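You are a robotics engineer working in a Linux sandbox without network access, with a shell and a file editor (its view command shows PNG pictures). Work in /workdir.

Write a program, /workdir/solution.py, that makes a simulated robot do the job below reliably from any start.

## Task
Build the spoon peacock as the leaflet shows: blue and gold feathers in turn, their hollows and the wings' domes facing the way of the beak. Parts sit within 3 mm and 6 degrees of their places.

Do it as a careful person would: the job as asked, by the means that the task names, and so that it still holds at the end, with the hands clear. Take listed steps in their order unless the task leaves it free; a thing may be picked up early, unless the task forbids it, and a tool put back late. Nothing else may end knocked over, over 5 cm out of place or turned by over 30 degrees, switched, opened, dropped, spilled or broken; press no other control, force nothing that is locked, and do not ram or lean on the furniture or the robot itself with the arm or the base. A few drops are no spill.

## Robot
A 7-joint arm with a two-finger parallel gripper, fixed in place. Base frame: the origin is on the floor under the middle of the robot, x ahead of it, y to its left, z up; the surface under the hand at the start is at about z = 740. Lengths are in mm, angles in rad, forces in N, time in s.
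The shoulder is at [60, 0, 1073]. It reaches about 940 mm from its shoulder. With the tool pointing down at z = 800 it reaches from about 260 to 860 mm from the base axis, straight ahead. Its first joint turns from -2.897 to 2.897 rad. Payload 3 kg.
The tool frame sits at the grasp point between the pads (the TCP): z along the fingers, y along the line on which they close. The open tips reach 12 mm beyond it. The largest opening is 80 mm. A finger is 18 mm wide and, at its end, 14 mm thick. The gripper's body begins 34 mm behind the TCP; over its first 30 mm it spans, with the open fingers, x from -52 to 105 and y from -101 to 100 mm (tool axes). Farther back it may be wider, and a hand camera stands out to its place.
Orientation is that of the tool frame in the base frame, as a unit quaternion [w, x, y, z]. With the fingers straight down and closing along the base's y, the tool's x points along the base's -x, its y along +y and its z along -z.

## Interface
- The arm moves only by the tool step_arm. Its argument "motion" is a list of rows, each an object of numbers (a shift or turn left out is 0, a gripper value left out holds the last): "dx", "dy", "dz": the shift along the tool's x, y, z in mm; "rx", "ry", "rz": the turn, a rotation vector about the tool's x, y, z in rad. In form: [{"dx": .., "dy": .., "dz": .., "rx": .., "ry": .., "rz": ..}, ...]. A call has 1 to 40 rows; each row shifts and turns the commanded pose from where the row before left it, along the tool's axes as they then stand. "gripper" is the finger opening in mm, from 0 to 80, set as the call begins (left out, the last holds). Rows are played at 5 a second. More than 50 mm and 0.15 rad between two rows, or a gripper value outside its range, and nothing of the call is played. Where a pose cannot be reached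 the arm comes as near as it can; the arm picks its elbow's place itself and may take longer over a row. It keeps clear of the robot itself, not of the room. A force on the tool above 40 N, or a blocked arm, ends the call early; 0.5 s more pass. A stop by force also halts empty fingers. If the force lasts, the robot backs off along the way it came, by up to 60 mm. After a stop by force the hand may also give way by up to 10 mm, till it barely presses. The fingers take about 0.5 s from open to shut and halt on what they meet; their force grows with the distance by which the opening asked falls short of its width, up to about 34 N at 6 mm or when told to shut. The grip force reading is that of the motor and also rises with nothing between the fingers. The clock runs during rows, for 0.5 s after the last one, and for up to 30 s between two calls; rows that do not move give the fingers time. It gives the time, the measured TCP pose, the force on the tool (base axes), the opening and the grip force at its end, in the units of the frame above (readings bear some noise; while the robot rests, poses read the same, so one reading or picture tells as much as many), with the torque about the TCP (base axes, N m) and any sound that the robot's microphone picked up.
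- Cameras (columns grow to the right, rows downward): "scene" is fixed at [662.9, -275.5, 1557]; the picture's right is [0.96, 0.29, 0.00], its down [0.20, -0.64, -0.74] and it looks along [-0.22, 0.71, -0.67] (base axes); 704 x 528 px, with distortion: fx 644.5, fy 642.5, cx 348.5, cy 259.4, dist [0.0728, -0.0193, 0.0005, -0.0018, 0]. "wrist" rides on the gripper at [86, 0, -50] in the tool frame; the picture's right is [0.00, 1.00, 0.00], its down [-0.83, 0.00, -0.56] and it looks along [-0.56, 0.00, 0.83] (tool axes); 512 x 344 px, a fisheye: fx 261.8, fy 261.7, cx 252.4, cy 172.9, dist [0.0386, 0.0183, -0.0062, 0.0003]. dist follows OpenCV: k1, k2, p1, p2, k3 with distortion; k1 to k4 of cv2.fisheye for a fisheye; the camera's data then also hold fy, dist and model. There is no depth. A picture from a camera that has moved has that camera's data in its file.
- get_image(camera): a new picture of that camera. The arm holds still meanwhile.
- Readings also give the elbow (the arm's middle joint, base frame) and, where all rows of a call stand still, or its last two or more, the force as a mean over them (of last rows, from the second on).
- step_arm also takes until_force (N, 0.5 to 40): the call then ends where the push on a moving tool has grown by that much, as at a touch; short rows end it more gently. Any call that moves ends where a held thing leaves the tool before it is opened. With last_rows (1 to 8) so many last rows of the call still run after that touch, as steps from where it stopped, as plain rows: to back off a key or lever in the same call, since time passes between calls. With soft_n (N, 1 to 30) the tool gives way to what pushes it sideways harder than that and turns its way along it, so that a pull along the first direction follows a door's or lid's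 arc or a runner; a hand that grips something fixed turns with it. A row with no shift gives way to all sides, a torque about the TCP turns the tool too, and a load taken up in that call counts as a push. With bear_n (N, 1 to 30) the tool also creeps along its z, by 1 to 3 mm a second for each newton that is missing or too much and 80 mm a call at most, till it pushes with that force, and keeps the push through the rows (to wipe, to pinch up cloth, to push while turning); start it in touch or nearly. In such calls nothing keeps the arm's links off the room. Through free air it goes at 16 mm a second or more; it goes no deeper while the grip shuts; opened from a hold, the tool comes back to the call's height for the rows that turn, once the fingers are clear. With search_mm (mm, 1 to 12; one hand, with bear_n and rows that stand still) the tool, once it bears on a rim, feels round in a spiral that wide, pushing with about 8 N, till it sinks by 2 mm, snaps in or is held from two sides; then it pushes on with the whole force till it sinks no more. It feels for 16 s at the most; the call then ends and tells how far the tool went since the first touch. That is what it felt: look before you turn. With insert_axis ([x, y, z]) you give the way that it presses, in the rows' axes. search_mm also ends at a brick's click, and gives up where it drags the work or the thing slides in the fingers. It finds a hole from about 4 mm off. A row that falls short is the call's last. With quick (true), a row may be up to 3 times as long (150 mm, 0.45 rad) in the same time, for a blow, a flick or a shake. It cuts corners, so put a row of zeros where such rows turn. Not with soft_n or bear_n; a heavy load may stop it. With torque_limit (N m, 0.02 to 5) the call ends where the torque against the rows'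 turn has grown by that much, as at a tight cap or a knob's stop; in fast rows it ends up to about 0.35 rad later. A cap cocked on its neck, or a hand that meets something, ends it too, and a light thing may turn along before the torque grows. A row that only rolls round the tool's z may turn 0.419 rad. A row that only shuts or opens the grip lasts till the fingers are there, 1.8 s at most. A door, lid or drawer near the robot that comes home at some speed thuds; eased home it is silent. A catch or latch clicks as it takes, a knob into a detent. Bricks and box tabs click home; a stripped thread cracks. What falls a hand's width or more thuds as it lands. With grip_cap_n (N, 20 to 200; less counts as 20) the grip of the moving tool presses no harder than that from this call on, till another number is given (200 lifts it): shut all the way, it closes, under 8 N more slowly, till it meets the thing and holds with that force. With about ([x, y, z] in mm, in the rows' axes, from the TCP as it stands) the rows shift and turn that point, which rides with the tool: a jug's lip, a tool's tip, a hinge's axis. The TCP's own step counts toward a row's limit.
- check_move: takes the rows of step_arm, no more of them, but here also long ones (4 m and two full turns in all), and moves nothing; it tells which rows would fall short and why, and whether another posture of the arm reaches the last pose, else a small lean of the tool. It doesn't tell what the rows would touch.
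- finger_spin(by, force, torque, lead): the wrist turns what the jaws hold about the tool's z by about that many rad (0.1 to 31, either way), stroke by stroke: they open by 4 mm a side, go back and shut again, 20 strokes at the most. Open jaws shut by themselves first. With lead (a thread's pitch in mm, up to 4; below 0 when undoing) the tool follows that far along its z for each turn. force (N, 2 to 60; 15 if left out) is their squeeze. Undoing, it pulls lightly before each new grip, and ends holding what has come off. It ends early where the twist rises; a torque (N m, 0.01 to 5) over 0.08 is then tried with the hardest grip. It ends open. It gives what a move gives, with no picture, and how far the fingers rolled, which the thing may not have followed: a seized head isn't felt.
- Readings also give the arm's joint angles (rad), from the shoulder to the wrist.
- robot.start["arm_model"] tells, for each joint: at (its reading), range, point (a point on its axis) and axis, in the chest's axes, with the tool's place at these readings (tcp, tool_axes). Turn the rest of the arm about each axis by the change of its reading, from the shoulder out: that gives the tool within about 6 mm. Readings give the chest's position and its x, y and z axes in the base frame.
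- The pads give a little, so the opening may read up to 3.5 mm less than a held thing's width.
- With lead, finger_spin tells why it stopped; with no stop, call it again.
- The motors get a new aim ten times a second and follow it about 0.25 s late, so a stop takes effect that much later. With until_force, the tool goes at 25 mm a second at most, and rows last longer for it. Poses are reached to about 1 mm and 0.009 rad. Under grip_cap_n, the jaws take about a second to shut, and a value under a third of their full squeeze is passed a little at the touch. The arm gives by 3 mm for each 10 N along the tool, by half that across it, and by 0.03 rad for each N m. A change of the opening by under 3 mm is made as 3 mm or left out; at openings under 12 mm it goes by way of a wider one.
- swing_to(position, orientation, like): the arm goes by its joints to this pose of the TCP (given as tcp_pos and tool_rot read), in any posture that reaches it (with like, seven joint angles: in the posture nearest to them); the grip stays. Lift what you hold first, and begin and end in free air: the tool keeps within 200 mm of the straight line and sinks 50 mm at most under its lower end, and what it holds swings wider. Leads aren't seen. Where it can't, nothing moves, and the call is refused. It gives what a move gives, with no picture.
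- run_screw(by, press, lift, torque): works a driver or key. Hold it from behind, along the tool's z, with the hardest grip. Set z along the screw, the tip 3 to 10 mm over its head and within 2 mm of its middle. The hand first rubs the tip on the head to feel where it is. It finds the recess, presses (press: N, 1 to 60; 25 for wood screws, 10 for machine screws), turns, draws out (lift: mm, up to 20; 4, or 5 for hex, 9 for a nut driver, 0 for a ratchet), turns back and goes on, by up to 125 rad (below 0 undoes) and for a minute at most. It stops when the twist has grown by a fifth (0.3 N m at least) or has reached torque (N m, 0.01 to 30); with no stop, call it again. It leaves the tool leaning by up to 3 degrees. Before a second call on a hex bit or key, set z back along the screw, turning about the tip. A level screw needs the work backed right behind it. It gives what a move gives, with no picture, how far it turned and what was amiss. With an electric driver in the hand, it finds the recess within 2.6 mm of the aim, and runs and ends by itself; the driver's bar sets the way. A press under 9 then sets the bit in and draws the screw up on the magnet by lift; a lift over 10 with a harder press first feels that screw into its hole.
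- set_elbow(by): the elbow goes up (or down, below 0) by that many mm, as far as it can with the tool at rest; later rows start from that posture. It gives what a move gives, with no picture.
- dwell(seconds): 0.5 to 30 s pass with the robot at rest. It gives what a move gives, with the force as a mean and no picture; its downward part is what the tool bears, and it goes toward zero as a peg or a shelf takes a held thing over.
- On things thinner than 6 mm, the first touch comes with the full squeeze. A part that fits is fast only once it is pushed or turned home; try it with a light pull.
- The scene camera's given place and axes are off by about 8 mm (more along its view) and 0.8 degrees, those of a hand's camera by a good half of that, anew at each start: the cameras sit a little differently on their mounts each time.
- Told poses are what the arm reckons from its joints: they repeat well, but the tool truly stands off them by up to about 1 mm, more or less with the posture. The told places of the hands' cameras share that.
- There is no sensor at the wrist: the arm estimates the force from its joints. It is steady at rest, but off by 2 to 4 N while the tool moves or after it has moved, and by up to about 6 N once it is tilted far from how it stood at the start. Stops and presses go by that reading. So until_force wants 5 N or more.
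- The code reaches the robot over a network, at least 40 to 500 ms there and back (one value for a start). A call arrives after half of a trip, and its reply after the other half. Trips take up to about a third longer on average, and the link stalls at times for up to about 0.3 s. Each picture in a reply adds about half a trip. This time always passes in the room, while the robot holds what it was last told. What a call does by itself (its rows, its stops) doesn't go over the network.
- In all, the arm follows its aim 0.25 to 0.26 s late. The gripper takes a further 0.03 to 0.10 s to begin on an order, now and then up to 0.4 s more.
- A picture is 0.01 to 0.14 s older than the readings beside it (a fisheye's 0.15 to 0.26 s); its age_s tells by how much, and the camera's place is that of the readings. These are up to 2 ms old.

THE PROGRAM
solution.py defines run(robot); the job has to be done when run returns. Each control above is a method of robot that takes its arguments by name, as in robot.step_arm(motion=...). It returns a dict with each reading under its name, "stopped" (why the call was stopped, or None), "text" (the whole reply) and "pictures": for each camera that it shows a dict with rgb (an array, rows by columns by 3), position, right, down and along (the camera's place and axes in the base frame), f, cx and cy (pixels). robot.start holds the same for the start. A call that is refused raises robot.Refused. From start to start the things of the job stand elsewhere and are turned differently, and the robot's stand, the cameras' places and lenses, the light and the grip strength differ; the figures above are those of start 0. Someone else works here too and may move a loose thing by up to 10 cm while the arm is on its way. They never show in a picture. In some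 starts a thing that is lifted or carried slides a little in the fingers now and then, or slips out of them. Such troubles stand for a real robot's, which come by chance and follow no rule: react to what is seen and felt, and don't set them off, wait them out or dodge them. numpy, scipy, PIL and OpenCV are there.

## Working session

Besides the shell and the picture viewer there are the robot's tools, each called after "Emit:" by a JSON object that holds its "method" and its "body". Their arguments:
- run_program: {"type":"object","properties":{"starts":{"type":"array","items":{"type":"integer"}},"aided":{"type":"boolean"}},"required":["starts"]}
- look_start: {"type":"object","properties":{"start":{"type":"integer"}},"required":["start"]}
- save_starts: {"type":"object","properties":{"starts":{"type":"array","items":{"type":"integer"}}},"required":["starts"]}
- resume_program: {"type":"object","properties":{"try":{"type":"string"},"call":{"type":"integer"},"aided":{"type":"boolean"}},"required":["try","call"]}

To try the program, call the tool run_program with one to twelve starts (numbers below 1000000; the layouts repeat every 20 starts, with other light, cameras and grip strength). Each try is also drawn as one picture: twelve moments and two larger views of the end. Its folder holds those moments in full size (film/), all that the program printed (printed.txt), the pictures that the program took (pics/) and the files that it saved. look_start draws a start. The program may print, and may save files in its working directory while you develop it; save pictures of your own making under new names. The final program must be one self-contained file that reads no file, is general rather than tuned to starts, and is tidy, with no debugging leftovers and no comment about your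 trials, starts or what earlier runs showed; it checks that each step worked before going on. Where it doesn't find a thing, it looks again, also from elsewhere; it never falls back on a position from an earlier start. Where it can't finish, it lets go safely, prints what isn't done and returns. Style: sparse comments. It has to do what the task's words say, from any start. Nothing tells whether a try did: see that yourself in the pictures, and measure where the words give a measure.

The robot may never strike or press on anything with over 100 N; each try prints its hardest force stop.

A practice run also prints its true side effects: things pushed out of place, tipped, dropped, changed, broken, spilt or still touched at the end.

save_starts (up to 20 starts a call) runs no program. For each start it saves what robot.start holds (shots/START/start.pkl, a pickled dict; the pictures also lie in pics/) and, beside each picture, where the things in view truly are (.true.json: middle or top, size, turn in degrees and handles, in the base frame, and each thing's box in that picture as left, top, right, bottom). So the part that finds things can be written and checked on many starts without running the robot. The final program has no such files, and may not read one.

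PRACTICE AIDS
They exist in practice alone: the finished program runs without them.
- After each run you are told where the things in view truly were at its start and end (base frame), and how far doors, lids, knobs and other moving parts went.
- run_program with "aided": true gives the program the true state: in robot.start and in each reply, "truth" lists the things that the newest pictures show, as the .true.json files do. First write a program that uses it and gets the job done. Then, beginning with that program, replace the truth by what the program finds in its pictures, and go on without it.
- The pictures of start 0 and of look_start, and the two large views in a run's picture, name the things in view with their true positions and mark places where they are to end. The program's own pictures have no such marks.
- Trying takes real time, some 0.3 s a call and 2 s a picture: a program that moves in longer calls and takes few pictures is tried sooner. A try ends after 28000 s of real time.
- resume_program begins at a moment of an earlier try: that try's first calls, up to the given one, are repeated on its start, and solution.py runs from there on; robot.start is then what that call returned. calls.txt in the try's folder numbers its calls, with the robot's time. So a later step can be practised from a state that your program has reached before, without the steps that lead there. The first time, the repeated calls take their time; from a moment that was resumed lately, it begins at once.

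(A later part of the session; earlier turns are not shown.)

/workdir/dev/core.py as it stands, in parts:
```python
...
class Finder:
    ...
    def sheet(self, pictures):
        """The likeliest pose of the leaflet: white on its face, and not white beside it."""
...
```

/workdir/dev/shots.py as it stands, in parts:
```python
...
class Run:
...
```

View /workdir/runs/030_start106/film.png

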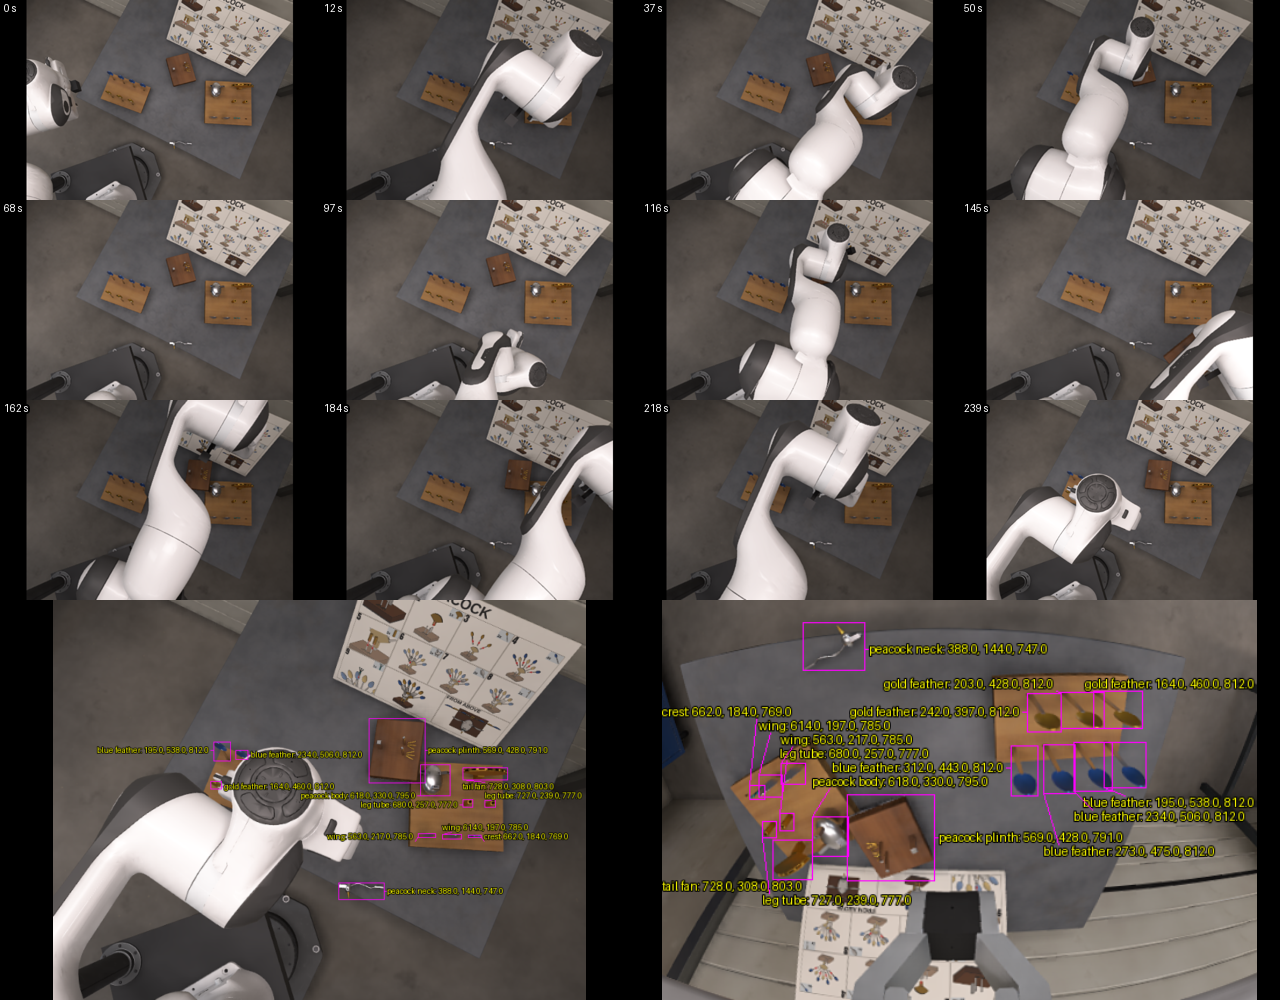

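```bash
cd /workdir; sed -n 50,58p runs/030_start106/calls.txt | cut -c1-300; cd dev; cat > t63.py <<'E'
from shots import *
r=Run('030_start106')
for k in (22,23,24,25): print(k,r.shots[k]['opening'],r.shots[k]['read']['force'],[ (x['centre'],x['tilt']) for x in r.shots[k]['truth'] if 'plinth' in x['name']],r.shots[k]['tool'][:3,3])
sheet([cv2.cvtColor(r.shots[k]['data']['rgb'],cv2.COLOR_RGB2BGR) for k in (22,23,24,25)],2,'../v/a.png')
E
python t63.py
```

```text
50 122.4 s step_arm
51 123.8 s step_arm
52 125.2 s step_arm
53 130.1 s step_arm
54 134.9 s step_arm
55 135.0 s get_image
56 138.2 s step_arm
57 138.4 s get_image
58 141.2 s step_arm
22 49.9 [0.1, 1.2, 0.6] [([507.0, 480.0, 780.0], 0)] [522.4 478.5 847. ]
23 5.7 [1.1, -0.3, -8.7] [([482.0, 489.0, 841.0], 13)] [487.1 476.9 887.2]
24 5.7 [0.9, 1.4, -7.7] [([491.0, 443.0, 835.0], 18)] [502.9 442.  881.9]
25 5.7 [1.7, 0.6, -8.6] [([502.0, 91.0, 1093.0], 8)] [ 514.    78.9 1139.8]
```

View /workdir/v/a.png

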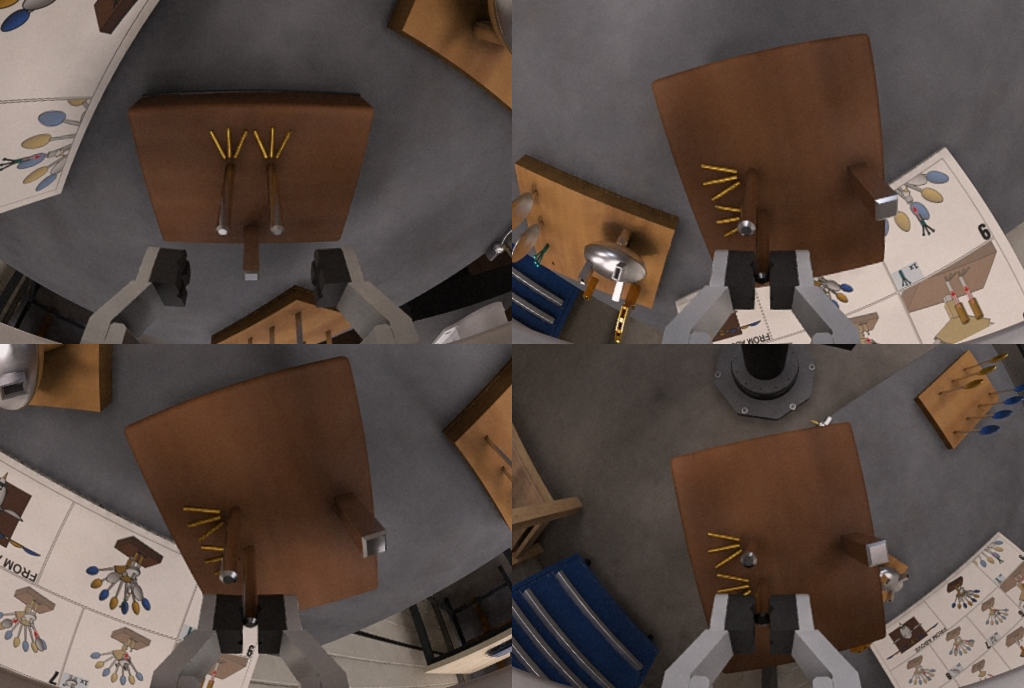

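```bash
cd /workdir; for s in 100 102 104 105 107 108 110; do echo "== $s"; grep -n "TROUBLE\|  ! " runs/030_start$s/log.txt | sed 's/  */ /g; s/stopped in row \([0-9]*\): the force on the tool changed.*got \[\]/force row \1/' | grep -v "push on the\|grown" | cut -c1-260; done
```

```text
== 100
31: 178.4 c77 ! stopped in row 12: the force on the tool passed its limit at 40 N (the readings are from after the stop); the commanded pose is now the measured one [] F [-1.6, -3.8, 3.9] open 7.6
296: 840.0 c429 ! force row 7 F [-0.9, -0.3, 1.9] open 20.2
299: 862.3 c436 ! force row 7 F [0.2, -0.9, 0.7] open 6.0
== 102
40: 226.3 c94 ! stopped in row 13: the force on the tool passed its limit at 40 N (the readings are from after the stop); the commanded pose is now the measured one [] F [-2.9, -0.9, 1.6] open 7.6
260: 726.0 c372 TROUBLE NoWay no clear way was found ['advance', 'pick', 'take2', 'take', 'reach'] [543. 8.6 931.4]
== 104
9: 83.1 c41 TROUBLE Moved the plinth is not where it was ['set_plinth', 'move_plinth', 'take2', 'take', 'refit'] [425.1 530.3 854.1]
== 105
31: 140.4 c76 ! stopped in row 13: the force on the tool passed its limit at 40 N (the readings are from after the stop); the commanded pose is now the measured one [] F [-4.3, 2.2, 1.5] open 7.6
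219: 514.1 c316 ! force row 5 F [-0.1, -0.2, -1.1] open 11.1
223: 517.6 c318 TROUBLE Trouble the tube did not go in ['advance', 'insert'] [ 567.2 -138.6 878.7]
312: 698.4 c435 ! force row 7 F [0.5, 0.0, -1.6] open 5.7
355: 817.9 c498 ! force row 8 F [2.2, 0.6, 0.2] open 11.5
359: 822.2 c500 TROUBLE Trouble the neck did not go in ['advance', 'insert'] [ 549.5 -118.6 1001.8]
401: 896.4 c555 ! None ["out of reach, approached as far as the arm can: row 27 (row 27: the arm would meet the robot's body; short by 7.0 mm and 0.035 rad)"] F [-1.2, 0.4, -0.4] open 16.1
== 107
318: 807.6 c452 ! force row 7 F [1.2, 2.4, 0.2] open 5.7
322: 811.8 c454 TROUBLE Trouble the neck did not go in ['advance', 'insert'] [360.1 580.6 890.1]
357: 893.2 c501 TROUBLE Trouble the neck did not go in ['advance', 'insert'] [524.8 338.3 991. ]
387: 947.0 c536 TROUBLE Trouble the crest seems to have slid in the fingers ['advance', 'insert'] [ 521.2 336.4 1017. ]
== 108
13: 136.9 c56 TROUBLE Moved the plinth is not where it was ['set_plinth', 'move_plinth', 'study', 'refit'] [587.4 399.4 870.6]
304: 799.1 c461 ! force row 5 F [0.6, -0.5, 2.6] open 16.7
306: 806.2 c465 TROUBLE Trouble the neck did not get between the fingers ['advance', 'pick', 'take2', 'take'] [571.7 127.7 787.5]
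327: 854.9 c488 TROUBLE Trouble the neck seems to have slid in the fingers ['advance', 'insert'] [354.6 449.5 847.7]
340: 882.8 c508 ! stopped in row 3: the force on the tool changed by as much as was asked; the commanded pose now lies on the row's line, as far along as the tool got ['heard: thud'] F [-0.5, 0.3, 0.8] open 0.0
341: 884.4 c508 TROUBLE Slipped the neck slipped out of the fingers ['advance', 'insert', 'push2', 'push', 'go', 'play'] [354.5 449.7 812.8]
364: 958.1 c544 TROUBLE Trouble the neck seems to have slid in the fingers ['advance', 'insert'] [337.8 498. 844.7]
373: 974.7 c551 TROUBLE Slipped the neck slipped out of the fingers ['advance', 'insert', 'travel2', 'travel', 'play'] [338.3 494.8 843.5]
390:1144.8 c612 ! None ['heard: thud'] F [-0.6, -3.0, 1.5] open 26.2
== 110
32: 186.2 c74 ! stopped in row 13: the force on the tool passed its limit at 41 N (the readings are from after the stop); the commanded pose is now the measured one [] F [-0.2, -3.6, 4.4] open 7.7
283: 814.6 c407 ! force row 7 F [-0.2, 0.6, 3.2] open 7.8
287: 819.5 c409 TROUBLE Trouble the wing did not go in ['advance', 'insert'] [168.3 641.8 846.3]
343: 980.8 c492 ! force row 7 F [0.2, -0.1, -0.1] open 5.8
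347: 985.9 c494 TROUBLE Trouble the neck did not go in ['advance', 'insert'] [174.8 632.8 888.5]
```

```bash
cd /workdir; ls; wc -l src/*.py
```

```text
build.py
dev
pics
runs
shots
solution.py
src
src_029
start0
v
   110 src/a_geometry.py
   166 src/b_shapes.py
   339 src/c_arm.py
   209 src/d_eye.py
   143 src/e_survey.py
   160 src/f_parts.py
   288 src/g_job.py
   277 src/h_plan.py
   342 src/i_handle.py
  2034 total
```

```bash
cd /workdir; cat src/a_geometry.py src/b_shapes.py
```

```text
"""Builds the spoon peacock.

Lengths are in mm and angles in degrees, except for joint angles and rotation vectors.
Poses are 4x4 matrices. In the frame of every part, z is up and the beak's way is -y.
"""
import itertools
from collections import Counter
from contextlib import suppress

import cv2
import numpy as np
from scipy.spatial import ConvexHull, cKDTree
from scipy.spatial.transform import Rotation

EYE = np.eye(4)


class Trouble(Exception):
    """A step did not work."""


class Moved(Trouble):
    """Something is not where it was last seen."""


class NoWay(Trouble):
    """The arm cannot get to a pose."""


class Slipped(Trouble):
    """What was held has left the fingers."""


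# ---------------------------------------------------------------- geometry

def unit(v):
    v = np.asarray(v, float)
    return v / np.maximum(np.linalg.norm(v, axis=-1, keepdims=True), 1e-12)


def frame(rotation=EYE[:3, :3], position=(0, 0, 0)):
    pose = np.eye(4)
    pose[:3, :3], pose[:3, 3] = rotation, position
    return pose


def shift(x=0, y=0, z=0):
    return frame(position=(x, y, z))


def turn(vector):
    return frame(Rotation.from_rotvec(vector).as_matrix())


def rx(angle):
    return turn([np.radians(angle), 0, 0])


def ry(angle):
    return turn([0, np.radians(angle), 0])


def rz(angle):
    return turn([0, 0, np.radians(angle)])


def inv(pose):
    return frame(pose[:3, :3].T, -pose[:3, :3].T @ pose[:3, 3])


def apply(pose, points):
    return np.asarray(points, float) @ pose[:3, :3].T + pose[:3, 3]


def rotvec(poses):
    return Rotation.from_matrix(poses[..., :3, :3]).as_rotvec()


def twist(x):
    """Pose from a shift and a rotation vector in degrees."""
    return shift(*x[:3]) @ turn(np.radians(x[3:]))


def untwist(pose):
    return np.r_[pose[:3, 3], np.degrees(rotvec(pose))]


def bearing(v):
    return np.degrees(np.arctan2(v[1], v[0]))


def ranked(items, merits, count=6):
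    """The best items that have any merit."""
    return [items[k] for k in np.argsort(merits)[::-1][:count] if merits[k] > 0]


def raised(pose, height):
    return shift(z=height) @ pose


def line(a, b, step, angle):
    """Poses from a (left out) to b, at most step and angle apart."""
    d, w = b[:3, 3] - a[:3, 3], rotvec(inv(a) @ b)
    n = int(np.ceil(max(np.linalg.norm(d) / step, np.degrees(np.linalg.norm(w)) / angle, 1)))
    return [shift(*(d * t)) @ a @ turn(w * t) for t in np.arange(1, n + 1) / n]


def hand(point, yaw, lean=0):
    """Tool pointing down at point, its camera toward yaw and its body leaning toward the camera."""
    return shift(*point) @ rz(yaw) @ ry(lean) @ rx(180)


# ---------------------------------------------------------------- shapes

def box(x, y, z):
    """Corners of a box; a single number is a half width."""
    return np.array(list(itertools.product(*[(-s, s) if np.isscalar(s) else s for s in (x, y, z)])), float)


def lathe(profile, n=20):
    angles = np.arange(n) * 2 * np.pi / n
    return np.array([(r * np.cos(a), r * np.sin(a), z) for r, z in profile for a in angles])


def egg(radii, centre, n=20):
    h = np.linspace(-np.pi / 2, np.pi / 2, n // 2 + 1)
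    return lathe(zip(np.cos(h) + 1e-3, np.sin(h)), n) * radii + centre


def rod(a, b, radius, end_radius=None, n=8):
    axis = np.subtract(b, a)
    z = unit(axis)
    x = unit(np.cross(z, [0.3, 0.5, 0.8]))
    profile = [(radius, 0), (end_radius or radius, np.linalg.norm(axis))]
    return apply(frame(np.c_[x, np.cross(z, x), z], a), lathe(profile, n))


def strap(knots, thickness):
    """Solids along (half width, y, z) knots, with an oval section."""
    knots = np.array(knots, float)
    across = np.cross(unit(np.gradient(knots * (0, 1, 1), axis=0)), (1, 0, 0))
    t = (np.arange(10)[:, None] + 0.5) * np.pi / 5
    rings = [knot * (0, 1, 1) + knot * (1, 0, 0) * np.cos(t) + thickness / 2 * way * np.sin(t)
             for knot, way in zip(knots, across)]
    return [np.vstack(pair) for pair in zip(rings, rings[1:])]


def bowl(width, length, centre, depth):
    """A spoon's bowl, with its dome at y = depth."""
    t = np.arange(28) * 2 * np.pi / 28
    outline = np.c_[width * np.sin(t) * (1 - 0.17 * np.cos(t)), 0 * t, length * np.cos(t)]
    rings = [(1, -0.85 * np.sign(depth))] + [(s, depth * (1 - s ** 2.4)) for s in (1, 0.9, 0.75, 0.55, 0.3, 0.05)]
    return np.vstack([outline * s + (0, y, centre) for s, y in rings])


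class Shape:
    """A union of convex solids: its edges serve the eye, its skin the clearance checks."""

    def __init__(self, solids, edge_step=1.5, skin_step=4.0, seams=True):
        self.corners = np.vstack(solids)
        self.faces, edges, skin = [], [], []
        for index, solid in enumerate(solids):
            hull = ConvexHull(solid)
            planes = hull.equations
            self.faces.append(planes[np.unique(planes.round(4), axis=0, return_index=True)[1]])
            for face, (triangle, neighbours) in enumerate(zip(hull.simplices, hull.neighbors)):
                skin.append(self.fill(solid[triangle], skin_step))
                for k, other in enumerate(neighbours):
                    if other > face and planes[face, :3] @ planes[other, :3] < 0.99999:
                        a, b = solid[np.delete(triangle, k)]
                        length = np.linalg.norm(b - a)
                        n = max(1, round(length / edge_step))
                        edges += [np.r_[a + (b - a) * (i + 0.5) / n, unit(b - a), planes[face, :3],
                                        planes[other, :3], length / n, index] for i in range(n)]
        edges = np.array(edges)
        for index, planes in enumerate(self.faces):
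            outside = (edges[:, :3] @ planes[:, :3].T + planes[:, 3]).max(1) > (-0.02 if seams else 0.02)
            edges = edges[outside | (edges[:, 13] == index)]
        self.points, self.tangents, self.left, self.right = np.split(edges[:, :12], 4, axis=1)
        self.lengths, self.owner = edges[:, 12], edges[:, 13]
        self.crease = (self.left * self.right).sum(1) < 0.6
        self.lengths = self.lengths * np.where(np.abs(self.points / (4.1, 1.1, 2.1)).max(1) < 1, 4, 1)  # a tang's tip counts more
        skin = np.vstack([self.corners] + skin)
        self.skin = skin[np.unique((skin / skin_step).round(), axis=0, return_index=True)[1]]
        self.middle = self.skin.mean(0)
        self.balls = [(s.mean(0), np.linalg.norm(s - s.mean(0), axis=1).max()) for s in solids]

    @staticmethod
    def fill(triangle, step):
        n = int(np.linalg.norm(triangle - np.roll(triangle, 1, 0), axis=1).max() / step) + 1
        i, j = np.triu_indices(n + 1)
        return np.c_[i, j - i, n - j] / n @ triangle

    def hides(self, points, eye, owner=None):
        hidden = np.zeros(len(points), bool)
        sight = unit(points - eye)
        for index, (planes, (centre, radius)) in enumerate(zip(self.faces, self.balls)):
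            near = (sight @ (centre - eye)) ** 2 > (centre - eye) @ (centre - eye) - radius ** 2
            near = np.flatnonzero(near if owner is None else near & (owner != index))
            if not len(near):
                continue
            a = points[near] @ planes[:, :3].T + planes[:, 3] + 0.05
            b = planes[:, :3] @ eye + planes[:, 3] + 0.05
            t = a / np.where(a == b, 1e-9, a - b)
            hidden[near] |= np.where(b < a, t, 0).max(1).clip(0) < np.where(b > a, t, 1).min(1).clip(None, 1)
        return hidden

    def outline(self, eye):
        """Indices of the edge points that show from eye."""
        sight = unit(eye - self.points)
        a, b = (self.left * sight).sum(1), (self.right * sight).sum(1)
        shown = np.flatnonzero(((a > 0) != (b > 0)) | (self.crease & (a > 0.1) & (b > 0.1)))
        return shown[~self.hides(self.points[shown], eye, self.owner[shown])]


def make_shapes():
    def tang(length):
        return np.vstack([box(2.6, 0.5, (0, 0.1)), box(4, 1, (2, length))])

    def socket(pose, length):
        return apply(pose, box(6.3, 3.45, (-length, 0)))

    fan_rim = [(54.6 * np.sin(a), y, 54.6 * np.cos(a))
               for a in np.radians(np.arange(-63, 64, 18)) for y in (-3.85, 3.85)]
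    spine = np.c_[np.linspace(3.5, 3, 11), (0.2, -1.7, -2.6, -2.4, -0.3, 2.3, 3.9, 4.4, 4.2, 2.1, -2.3),
                  (20, 25, 29, 33, 39, 46, 52, 57, 62, 68, 76)]
    pins = [lathe([(3, 28), (3, 79), (2, 80)]) + (x, -16, 0) for x in (-12, 12)]
    pegs = [lathe([(3, 20), (3, 30)], 8) + (x, 50, 0) for x in (-77, -53)]
    return {
        "leaflet": Shape([apply(rx(60), box(210, (0, 297), (-1, 0))), box(210, (0, 150), (0, 1))], 12, 14),
        "block": Shape([box(105, 100, (0, 20)), box((40, 50), (65, 75), (20, 50))] + pegs, 5, 9),
        "rack": Shape([box(100, 65, (0, 20))], 5, 9),
        "plinth": Shape([box(69.55, 54.55, (0, 27.6)), box(5, (33, 43), (28, 68))] + pins, 2.5, 6),
        "fan": Shape([np.array(fan_rim + [(0, -3.85, -4.8), (0, 3.85, -4.8)]), box(7.3, 7.3, (-28, 2.4))]),
        "feather": Shape([np.vstack([tang(20), box(2.35, 1, (90, 91))]), bowl(14, 23.8, 112, 6.1)]),
        "tang": Shape([tang(18)], 0.5),
        "tube": Shape([lathe([(5.85, 0), (5.85, 34)])]),
        "body": Shape([egg((23, 34.8, 18), (0, 0, 36.2), 28), socket(shift(0, -21.9, 70), 24)]
                      + [socket(shift(28.3 * s, 12.1, 62.5) @ ry(45 * s), 24) for s in (-1, 1)]
                      + [lathe([(5.5, 0), (5.5, 25)]) + (x, 0, 0) for x in (-12, 12)]),
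        "wing": Shape([tang(25), bowl(18.1, 29, 53, -8.1)]),
        "neck": Shape([tang(21), egg((8.3, 10.6, 7.4), (0, -5.5, 81.4)), socket(shift(0, -4, 102), 17),
                       rod((0, -13, 80.4), (0, -29.4, 79.1), 3.2, 0.3)] + strap(spine, 1.9), seams=False),
        "crest": Shape([tang(28)] + [s for x, z in ((-11, 46), (0, 48), (11, 46))
                                     for s in (egg(2.5, (x, 0, z), 10), rod((x / 5, 0, 27), (x, 0, z), 1.1))], 1.0, 3),
    }


def lowest(shape, pose):
    return apply(pose, shape.corners)[:, 2].min()


class Thing:
    """A shape whose pose is kept relative to what carries it."""

    def __init__(self, name, shape, parent=None, local=EYE):
        self.name, self.shape, self.parent, self.local = name, shape, parent, local

    @property
    def pose(self):
        return self.local if self.parent is None else self.parent.pose @ self.local

    @pose.setter
    def pose(self, pose):
        self.local = pose if self.parent is None else inv(self.parent.pose) @ pose

    def rest_on(self, parent):
        pose, self.parent = self.pose, parent
        self.pose = pose

    def stack(self):
        """This thing and those that bear it, from the lowest up."""
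        return (self.parent.stack() if isinstance(self.parent, Thing) else []) + [self]

    def rides(self, other):
        return any(other in (thing, thing.parent) for thing in self.stack())
```

```bash
cd /workdir; cat src/c_arm.py
```

```text
# ---------------------------------------------------------------- arm

BOARDS = ("block", "rack", "plinth")


def hand_boxes(opening):
    """Lower and upper corners of boxes round the hand, in the tool frame."""
    h = opening / 2
    boxes = [((-20, -103, -64), (20, 103, -34)), ((-31, -104, -122), (31, 104, -64)),
             ((-53, -18, -81), (-20, 18, -41)), ((75, -16, -84), (114, 16, -41)), ((20, -8, -104), (90, 8, -62)),
             ((-47, -92, -160), (47, 47, -105))]
    for near, far, low, high in ((h, h + 14.5, -8, 12), (h + 4, h + 20, -15, -8), (h + 10, h + 27, -34, -15)):
        boxes += [((-9.5, near, low), (9.5, far, high)), ((-9.5, -far, low), (9.5, -near, high))]
    return np.array(boxes, float)


class Chain:
    """Kinematics of the arm, for many postures at once."""

    def __init__(self, start):
        model, chest = start["arm_model"], np.array(start["chest position"])
        self.zero = np.array(model["at"])
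        self.low, self.high = np.array(model["range"]).T
        self.points, self.axes = np.array(model["point"]) + chest, unit(model["axis"])
        axes = Rotation.from_matrix(np.array(model["tool_axes"]).T).as_matrix()
        self.tool = frame(axes, np.array(model["tcp"]) + chest)

    def forward(self, q):
        pose = np.tile(EYE, (len(q), 1, 1))
        axes, points = [], []
        for angle, axis, point in zip((q - self.zero).T, self.axes, self.points):
            axes.append(pose[:, :3, :3] @ axis)
            points.append(pose[:, :3, :3] @ point + pose[:, :3, 3])
            cross = np.cross(np.eye(3), axis)
            step = np.tile(EYE, (len(q), 1, 1))
            step[:, :3, :3] += np.sin(angle)[:, None, None] * cross + (1 - np.cos(angle))[:, None, None] * cross @ cross
            step[:, :3, 3] = point - step[:, :3, :3] @ point
            pose = pose @ step
        return pose @ self.tool, np.stack(axes, 1), np.stack(points, 1)

    def balls(self, q):
        """Centres and radii of balls round the forearm and the wrist."""
        pose, axes, points = self.forward(q)
        centres = [points[:, 5] + side * axes[:, 5] - back * axes[:, 4]
                   for side, back in ((0, 0), (80, 0), (95, 80), (65, 160), (0, 220), (0, 300))]
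        centres += [pose[:, :3, 3] - back * pose[:, :3, 2] for back in (185, 235)]
        return np.dstack([np.stack(centres, 1), np.tile((62, 60, 48, 55, 68, 70, 62, 60), (len(q), 1))])

    def step(self, q, goals, wish):
        """The least step of the joints toward the goals, and how far off these were."""
        pose, axes, points = self.forward(q)
        error = np.c_[(goals - pose)[:, :3, 3] / 300, rotvec(goals[:, :3, :3] @ pose[:, :3, :3].transpose(0, 2, 1))]
        jac = np.concatenate([np.cross(axes, pose[:, None, :3, 3] - points) / 300, axes], 2)
        inverse = jac @ np.linalg.inv(jac.transpose(0, 2, 1) @ jac + 1e-3 * np.eye(6))
        step = wish + (inverse @ (error[..., None] - jac.transpose(0, 2, 1) @ wish[..., None]))[..., 0]
        step /= np.maximum(1, np.abs(step).max(1, keepdims=True) / 0.4)
        return np.clip(q + step, self.low, self.high), np.linalg.norm(error, axis=1)

    def strain(self, q):
        return (2 * q - self.low - self.high) / (self.high - self.low)

    def room(self, q):
        return np.minimum(np.minimum(q - self.low, self.high - q).min(1), q[:, 3] - 0.5)

    def solve(self, goals, seeds):
        """Elbow-up postures near the seeds, and how much room each leaves (below 0: out of reach)."""
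        q = np.array(np.broadcast_to(seeds, (len(goals), 7)))
        for iteration in range(30):
            q, error = self.step(q, goals, -(self.strain(q) ** 9 + 0.5 * q * np.eye(7)[2]) * (iteration < 24))
        room = np.min([self.room(q), 2 * np.hypot(q[:, 5], q[:, 4] / 8), 1.4 - np.abs(q[:, 2])], axis=0)
        return q, np.where(error < 0.004, room, -1)

    def follow(self, q, poses):
        """The postures that the arm takes along closely spaced poses; None if it would fall short."""
        postures = [np.array([q])]
        for pose in poses:
            q, error = self.step(postures[-1], pose[None], -0.4 * self.strain(postures[-1]) ** 31)
            if error[0] > 0.2:
                return None
            postures.append(q)
        return np.vstack(postures[1:])

    def postures(self, goals):
        """The roomiest posture for each goal."""
        goals = np.tile(goals, (2, 1, 1))
        azimuth = np.arctan2(goals[:, 1, 3], goals[:, 0, 3] - self.points[0, 0])
        roll = (azimuth + np.pi - np.arctan2(goals[:, 1, 0], goals[:, 0, 0])) % (2 * np.pi)
        seeds = np.tile([0, 0.2, 0, 2.0, 0, 0.9, 0], (len(goals), 1))
        seeds[:, 0], seeds[:, 6] = azimuth, roll - np.repeat([0, 2 * np.pi], len(goals) // 2)
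        q, room = self.solve(goals, np.clip(seeds, self.low, self.high))
        q, room = q.reshape(2, -1, 7), room.reshape(2, -1)
        best = (np.minimum(room, 0.6) - 0.2 * np.abs(q[..., 2]) * (room > 0)).argmax(0), np.arange(room.shape[1])
        return q[best], room[best]


class Room:
    """What stands on the table."""

    def __init__(self, table):
        self.table, self.things, self.stakes = table, [], []

    def cloud(self, skip=()):
        clouds = [apply(t.pose, t.shape.skin) for t in self.things if t not in skip]
        return np.vstack(clouds + [np.zeros((1, 3))])

    def outside(self, spots):
        """How far the spots are outside of the stretch of table on which the boards and the leaflet have stood."""
        planes = ConvexHull(np.array(self.stakes)[:, :2]).equations
        return (spots[..., :2] @ planes[:, :2].T + planes[:, 2]).max(-1)

    def ground(self, points):
        """Height of the table or the board under each point."""
        heights = np.full(points.shape[:-1], self.table)
        for board in self.things:
            if board.name in BOARDS:
                size = board.shape.corners[:8].max(0)
                heights[(np.abs(apply(inv(board.pose), points)[..., :2]) < size[:2]).all(-1)] = self.table + size[2]
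        return heights

    def settled(self, shape, pose, reach=24):
        """The pose after it has tipped and sunk until its middle lies lowest."""
        tilts = np.radians(np.mgrid[-1:1.01:0.08, -1:1.01:0.08, :1].reshape(3, -1).T * reach)
        for tilts in (tilts, tilts / 10):
            middle = apply(pose, shape.middle)
            points = (apply(pose, np.vstack([shape.corners, shape.skin[::3]])) - middle) @ Rotation.from_rotvec(-tilts).as_matrix() + middle
            lifts = (self.ground(points) - points[..., 2]).max(1)
            best = (lifts + 20 * (tilts ** 2).sum(1)).argmin()
            pose = shift(*middle + (0, 0, lifts[best])) @ turn(tilts[best]) @ shift(*-middle) @ pose
        return pose

    def clearance(self, poses, opening, cloud, balls=None, load=()):
        """Per pose, the least gap from the hand, the forearm and the load to the cloud and the table."""
        boxes = np.array([*hand_boxes(opening), *load])
        middle, half = boxes.mean(1), (boxes[:, 1] - boxes[:, 0]) / 2
        cloud, gaps = np.ascontiguousarray(cloud.T), []

        def within(points, low, high):
            return points[:, ((points > low[:, None]) & (points < high[:, None])).all(0)]

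        for k, pose in enumerate(poses):
            gap = (apply(pose, middle)[:, 2] - half @ np.abs(pose[2, :3])).min() - self.table
            near = within(pose[:3, :3].T @ (cloud - pose[:3, 3:]), boxes.min((0, 1)) - 30, boxes.max((0, 1)) + 30)
            squares = sum(np.maximum(np.abs(near[i] - middle[:, i, None]) - half[:, i, None], 0) ** 2 for i in range(3))
            gap = min(gap, np.sqrt(squares.min(initial=900)))
            if balls is not None:
                centres, radii = balls[k, :, :3], balls[k, :, 3]
                near = within(cloud, centres.min(0) - 100, centres.max(0) + 100)
                reach = np.sqrt(sum((near[i] - centres[:, i, None]) ** 2 for i in range(3)).min(1, initial=1e4))
                gap = min(gap, (np.minimum(reach, centres[:, 2] - self.table) - radii).min())
            gaps.append(gap)
        return np.array(gaps)


class Router:
    """Finds a clear way for the arm: out into the open at both ends, and across by the joints."""

    def __init__(self, arm, goal):
        self.chain, self.room, self.opening = arm.chain, arm.room, arm.opening
        self.cloud, self.load = arm.room.cloud(arm.carried()), arm.load()
        (q_goal,), (spare,) = self.chain.postures([goal])
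        if spare < 0.02:
            raise NoWay("a pose is out of reach")
        self.ends, self.postures = np.array([arm.aim, goal]), np.array([arm.reading["joint angles"], q_goal])
        self.gaps = self.clearance(self.ends, self.postures).clip(None, 22)
        self.spare = min(0.1, self.chain.room(self.postures).min() - 0.04)
        self.random, self.care = np.random.default_rng(int(10 * arm.reading["time"])), 1.0

    def clearance(self, poses, q):
        return self.room.clearance(poses, self.opening, self.cloud, self.chain.balls(q), self.load)

    def clear(self, poses, q):
        """Whether the gaps are wide enough: they have to grow with the distance from the ends."""
        if q is None or self.chain.room(q).min() < min(self.spare, self.spare * self.care):
            return False
        away = np.linalg.norm((poses[:, None] - self.ends)[:, :, :2] * (100, 100, 100, 1), axis=(2, 3))
        wanted = (self.gaps - 0.3 * np.abs(self.gaps) - 0.3 + 0.15 * away).min(1).clip(None, 25)
        wanted = np.minimum(wanted, self.care * wanted)
        return all((self.clearance(poses[k::4], q[k::4]) >= wanted[k::4]).all() for k in range(min(4, len(q))))

    def leave(self, way, q, tidy):
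        """Adds a step toward the open to the way; returns the posture there."""
        last = way[-1]
        inward = np.clip(560 - np.hypot(*last[:2, 3]), -40, 40) * unit(last[:3, 3] * (1, 1, 0))
        steps = [shift(*inward) @ raised(last, 35), raised(last, 40), last @ shift(z=-40)] * tidy
        steps += [shift(*inward / 4) @ raised(last, 15) @ twist(self.random.normal(size=6) * np.repeat([28, 7], 3))
                  for _ in range(10)]
        for step in steps:
            poses = np.array(line(last, step, 10, 3))
            postures = self.chain.follow(q, poses)
            if self.clear(poses, postures):
                way.append(step)
                return postures[-1]
        return q

    def find(self):
        """The poses of the way, closely spaced."""
        for attempt, self.care in enumerate((1, 1, 0.6, 0.6, 0.6, 0.3, 0.3, 0.3, 0.3, 0.3)):
            ways, tips = [[end] for end in self.ends], self.postures.copy()
            for count in range(12):
                heights = [way[-1][2, 3] for way in ways]
                n = int(np.abs(tips[1] - tips[0]).max() / 0.03) + 2
                across = self.chain.forward(np.linspace(*tips, n))[0]
                across[:, 2, 3] = np.maximum(across[:, 2, 3], np.linspace(*heights, n))
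                out, back = ([pose for a, b in zip(way, way[1:]) for pose in line(a, b, 10, 3)]
                             for way in (ways[0], ways[1][::-1]))
                poses = np.array([*across[1:-1], ways[1][-1], *back])
                if self.clear(poses, self.chain.follow(tips[0], poses)):
                    return out + list(poses)
                for side in (0, 1):
                    if heights[side] < min(heights) + 20 + 15 * count:
                        tips[side] = self.leave(ways[side], tips[side], count >= attempt % 4)
        raise NoWay("no clear way was found")


class Arm:
    """Moves the tool, and keeps track of the commanded pose."""

    def __init__(self, robot, room):
        self.robot, self.room, self.chain = robot, room, Chain(robot.start)
        self.reading = robot.start
        self.aim = self.pose
        self.held, self.width = None, 0.0

    @property
    def pose(self):
        w, x, y, z = self.reading["tool_rot"]
        return frame(Rotation.from_quat([x, y, z, w]).as_matrix(), self.reading["tcp_pos"])

    @property
    def opening(self):
        return self.reading["opening"]

    @property
    def force(self):
        return np.array(self.reading["force"])

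    def play(self, poses, **options):
        """Goes through the poses, a row each. Returns whether the last one was reached."""
        for first in range(0, len(poses), 40):
            rows = []
            for pose in poses[first:first + 40]:
                step = inv(self.aim) @ pose
                row = np.r_[step[:3, 3].round(1), rotvec(step).round(3)]
                rows.append(dict(zip(("dx", "dy", "dz", "rx", "ry", "rz"), row.tolist())))
                self.aim = self.aim @ shift(*row[:3]) @ turn(row[3:])
            self.reading = self.robot.step_arm(motion=rows, **options)
            short = self.reading["stopped"] or "out of reach" in self.reading["text"]
            if short:
                self.aim = self.pose
            if self.held is not None and self.opening < max(0.7, self.width - 4):
                thing, self.held = self.held, None
                thing.rest_on(None)
                self.room.things.remove(thing)
                raise Slipped(f"the {thing.name} slipped out of the fingers")
            if short:
                return False
        return True

    def go(self, *goals, step=30, angle=6, **options):
        """Straight lines, with a rest at each goal."""
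        poses, last = [], self.aim
        for goal in goals:
            poses += line(last, goal, step, angle) + [goal]
            last = goal
        return self.play(poses, **options)

    def grip(self, opening):
        self.play([self.aim] * 3, gripper=float(opening))
        return self.opening

    def seize(self, thing, width):
        if self.grip(0) < 0.7 or abs(self.opening - width + 0.5) > (3.0 if width < 10 else 3.5):
            return False
        self.held, self.width = thing, self.opening
        thing.rest_on(self)
        return True

    def release(self, opening, parent):
        self.held.rest_on(parent)
        self.held = None
        self.grip(opening)

    def creep(self, goals, point=(0, 0, 0), tolerance=0.45):
        """Goes from goal to goal, and corrects the aim until a point on the tool is on their line."""
        lag, way = np.zeros(3), unit((goals[-1] - goals[0])[:3, 3])
        for k, goal in enumerate(goals + goals[-1:] * 4, 1):
            if not self.go(shift(*lag) @ goal, step=3, until_force=10):
                return False
            error = apply(goal, point) - apply(self.pose, point)
            if k >= len(goals) and np.linalg.norm(error - 0.6 * way * (way @ error)) < tolerance:
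                break
            lag = np.clip(lag + 0.5 * error, -3, 3)
        return True

    def carried(self):
        return [t for t in self.room.things if self.held is not None and t.rides(self.held)]

    def load(self):
        """Boxes round what the hand carries, in the tool's frame."""
        chunks = [apply(inv(self.pose) @ t.pose, chunk) for t in self.carried()
                  for chunk in np.array_split(t.shape.skin[np.argsort(t.shape.skin[:, 2])], 5)]
        return [(chunk.min(0), chunk.max(0)) for chunk in chunks]

    def lift_elbow(self):
        now = np.array([self.reading["joint angles"]])
        q, spare = self.chain.solve(self.pose[None], now)
        elbows = self.chain.forward(np.vstack([now, q]))[2][:, 3, 2]
        if spare[0] > 0.05 and elbows[1] > elbows[0] + 15:
            q = self.chain.step(np.linspace(now[0], q[0], 12), np.array([self.pose] * 12), np.zeros((12, 7)))[0]
            gaps = self.room.clearance([self.pose] * 12, self.opening, self.room.cloud(self.carried()), self.chain.balls(q))
            if gaps.min() >= min(gaps[0], 20):
                self.reading = self.robot.set_elbow(by=200)

    def travel(self, goal):
        """Takes a clear way to the goal, in long rows and with a rest at each corner."""
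        step, angle = (45, 8) if self.held is None else (32, 6)
        for _ in range(3):
            way, poses = [self.aim] + Router(self, goal).find(), [self.aim]
            moves = unit(np.diff(np.array(way) * (100, 100, 100, 1), axis=0).reshape(-1, 16))
            for pose, after, bend in zip(way[1:], way[2:], (moves[1:] * moves[:-1]).sum(1) < 0.85):
                if bend or len(line(poses[-1], after, step, angle)) > 1:
                    poses += line(poses[-1], pose, step, angle) + [pose] * int(bend)
            if self.play(poses[1:] + line(poses[-1], goal, step, angle) + [goal]):
                self.lift_elbow()
                self.aim = self.aim @ twist(untwist(inv(self.aim) @ self.pose) * np.repeat([0.5, 0.3], 3))
                return
            if self.reading["stopped"]:
                raise Moved("the arm was stopped on its way")
        raise NoWay("the arm does not get to its goal")

    def reach(self, goals):
        """Travels to the first of the goals to which there is a way. Returns which that is."""
        for index, goal in enumerate(goals):
            with suppress(NoWay):
                self.travel(goal)
                return index
        raise NoWay("no clear way was found")
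```

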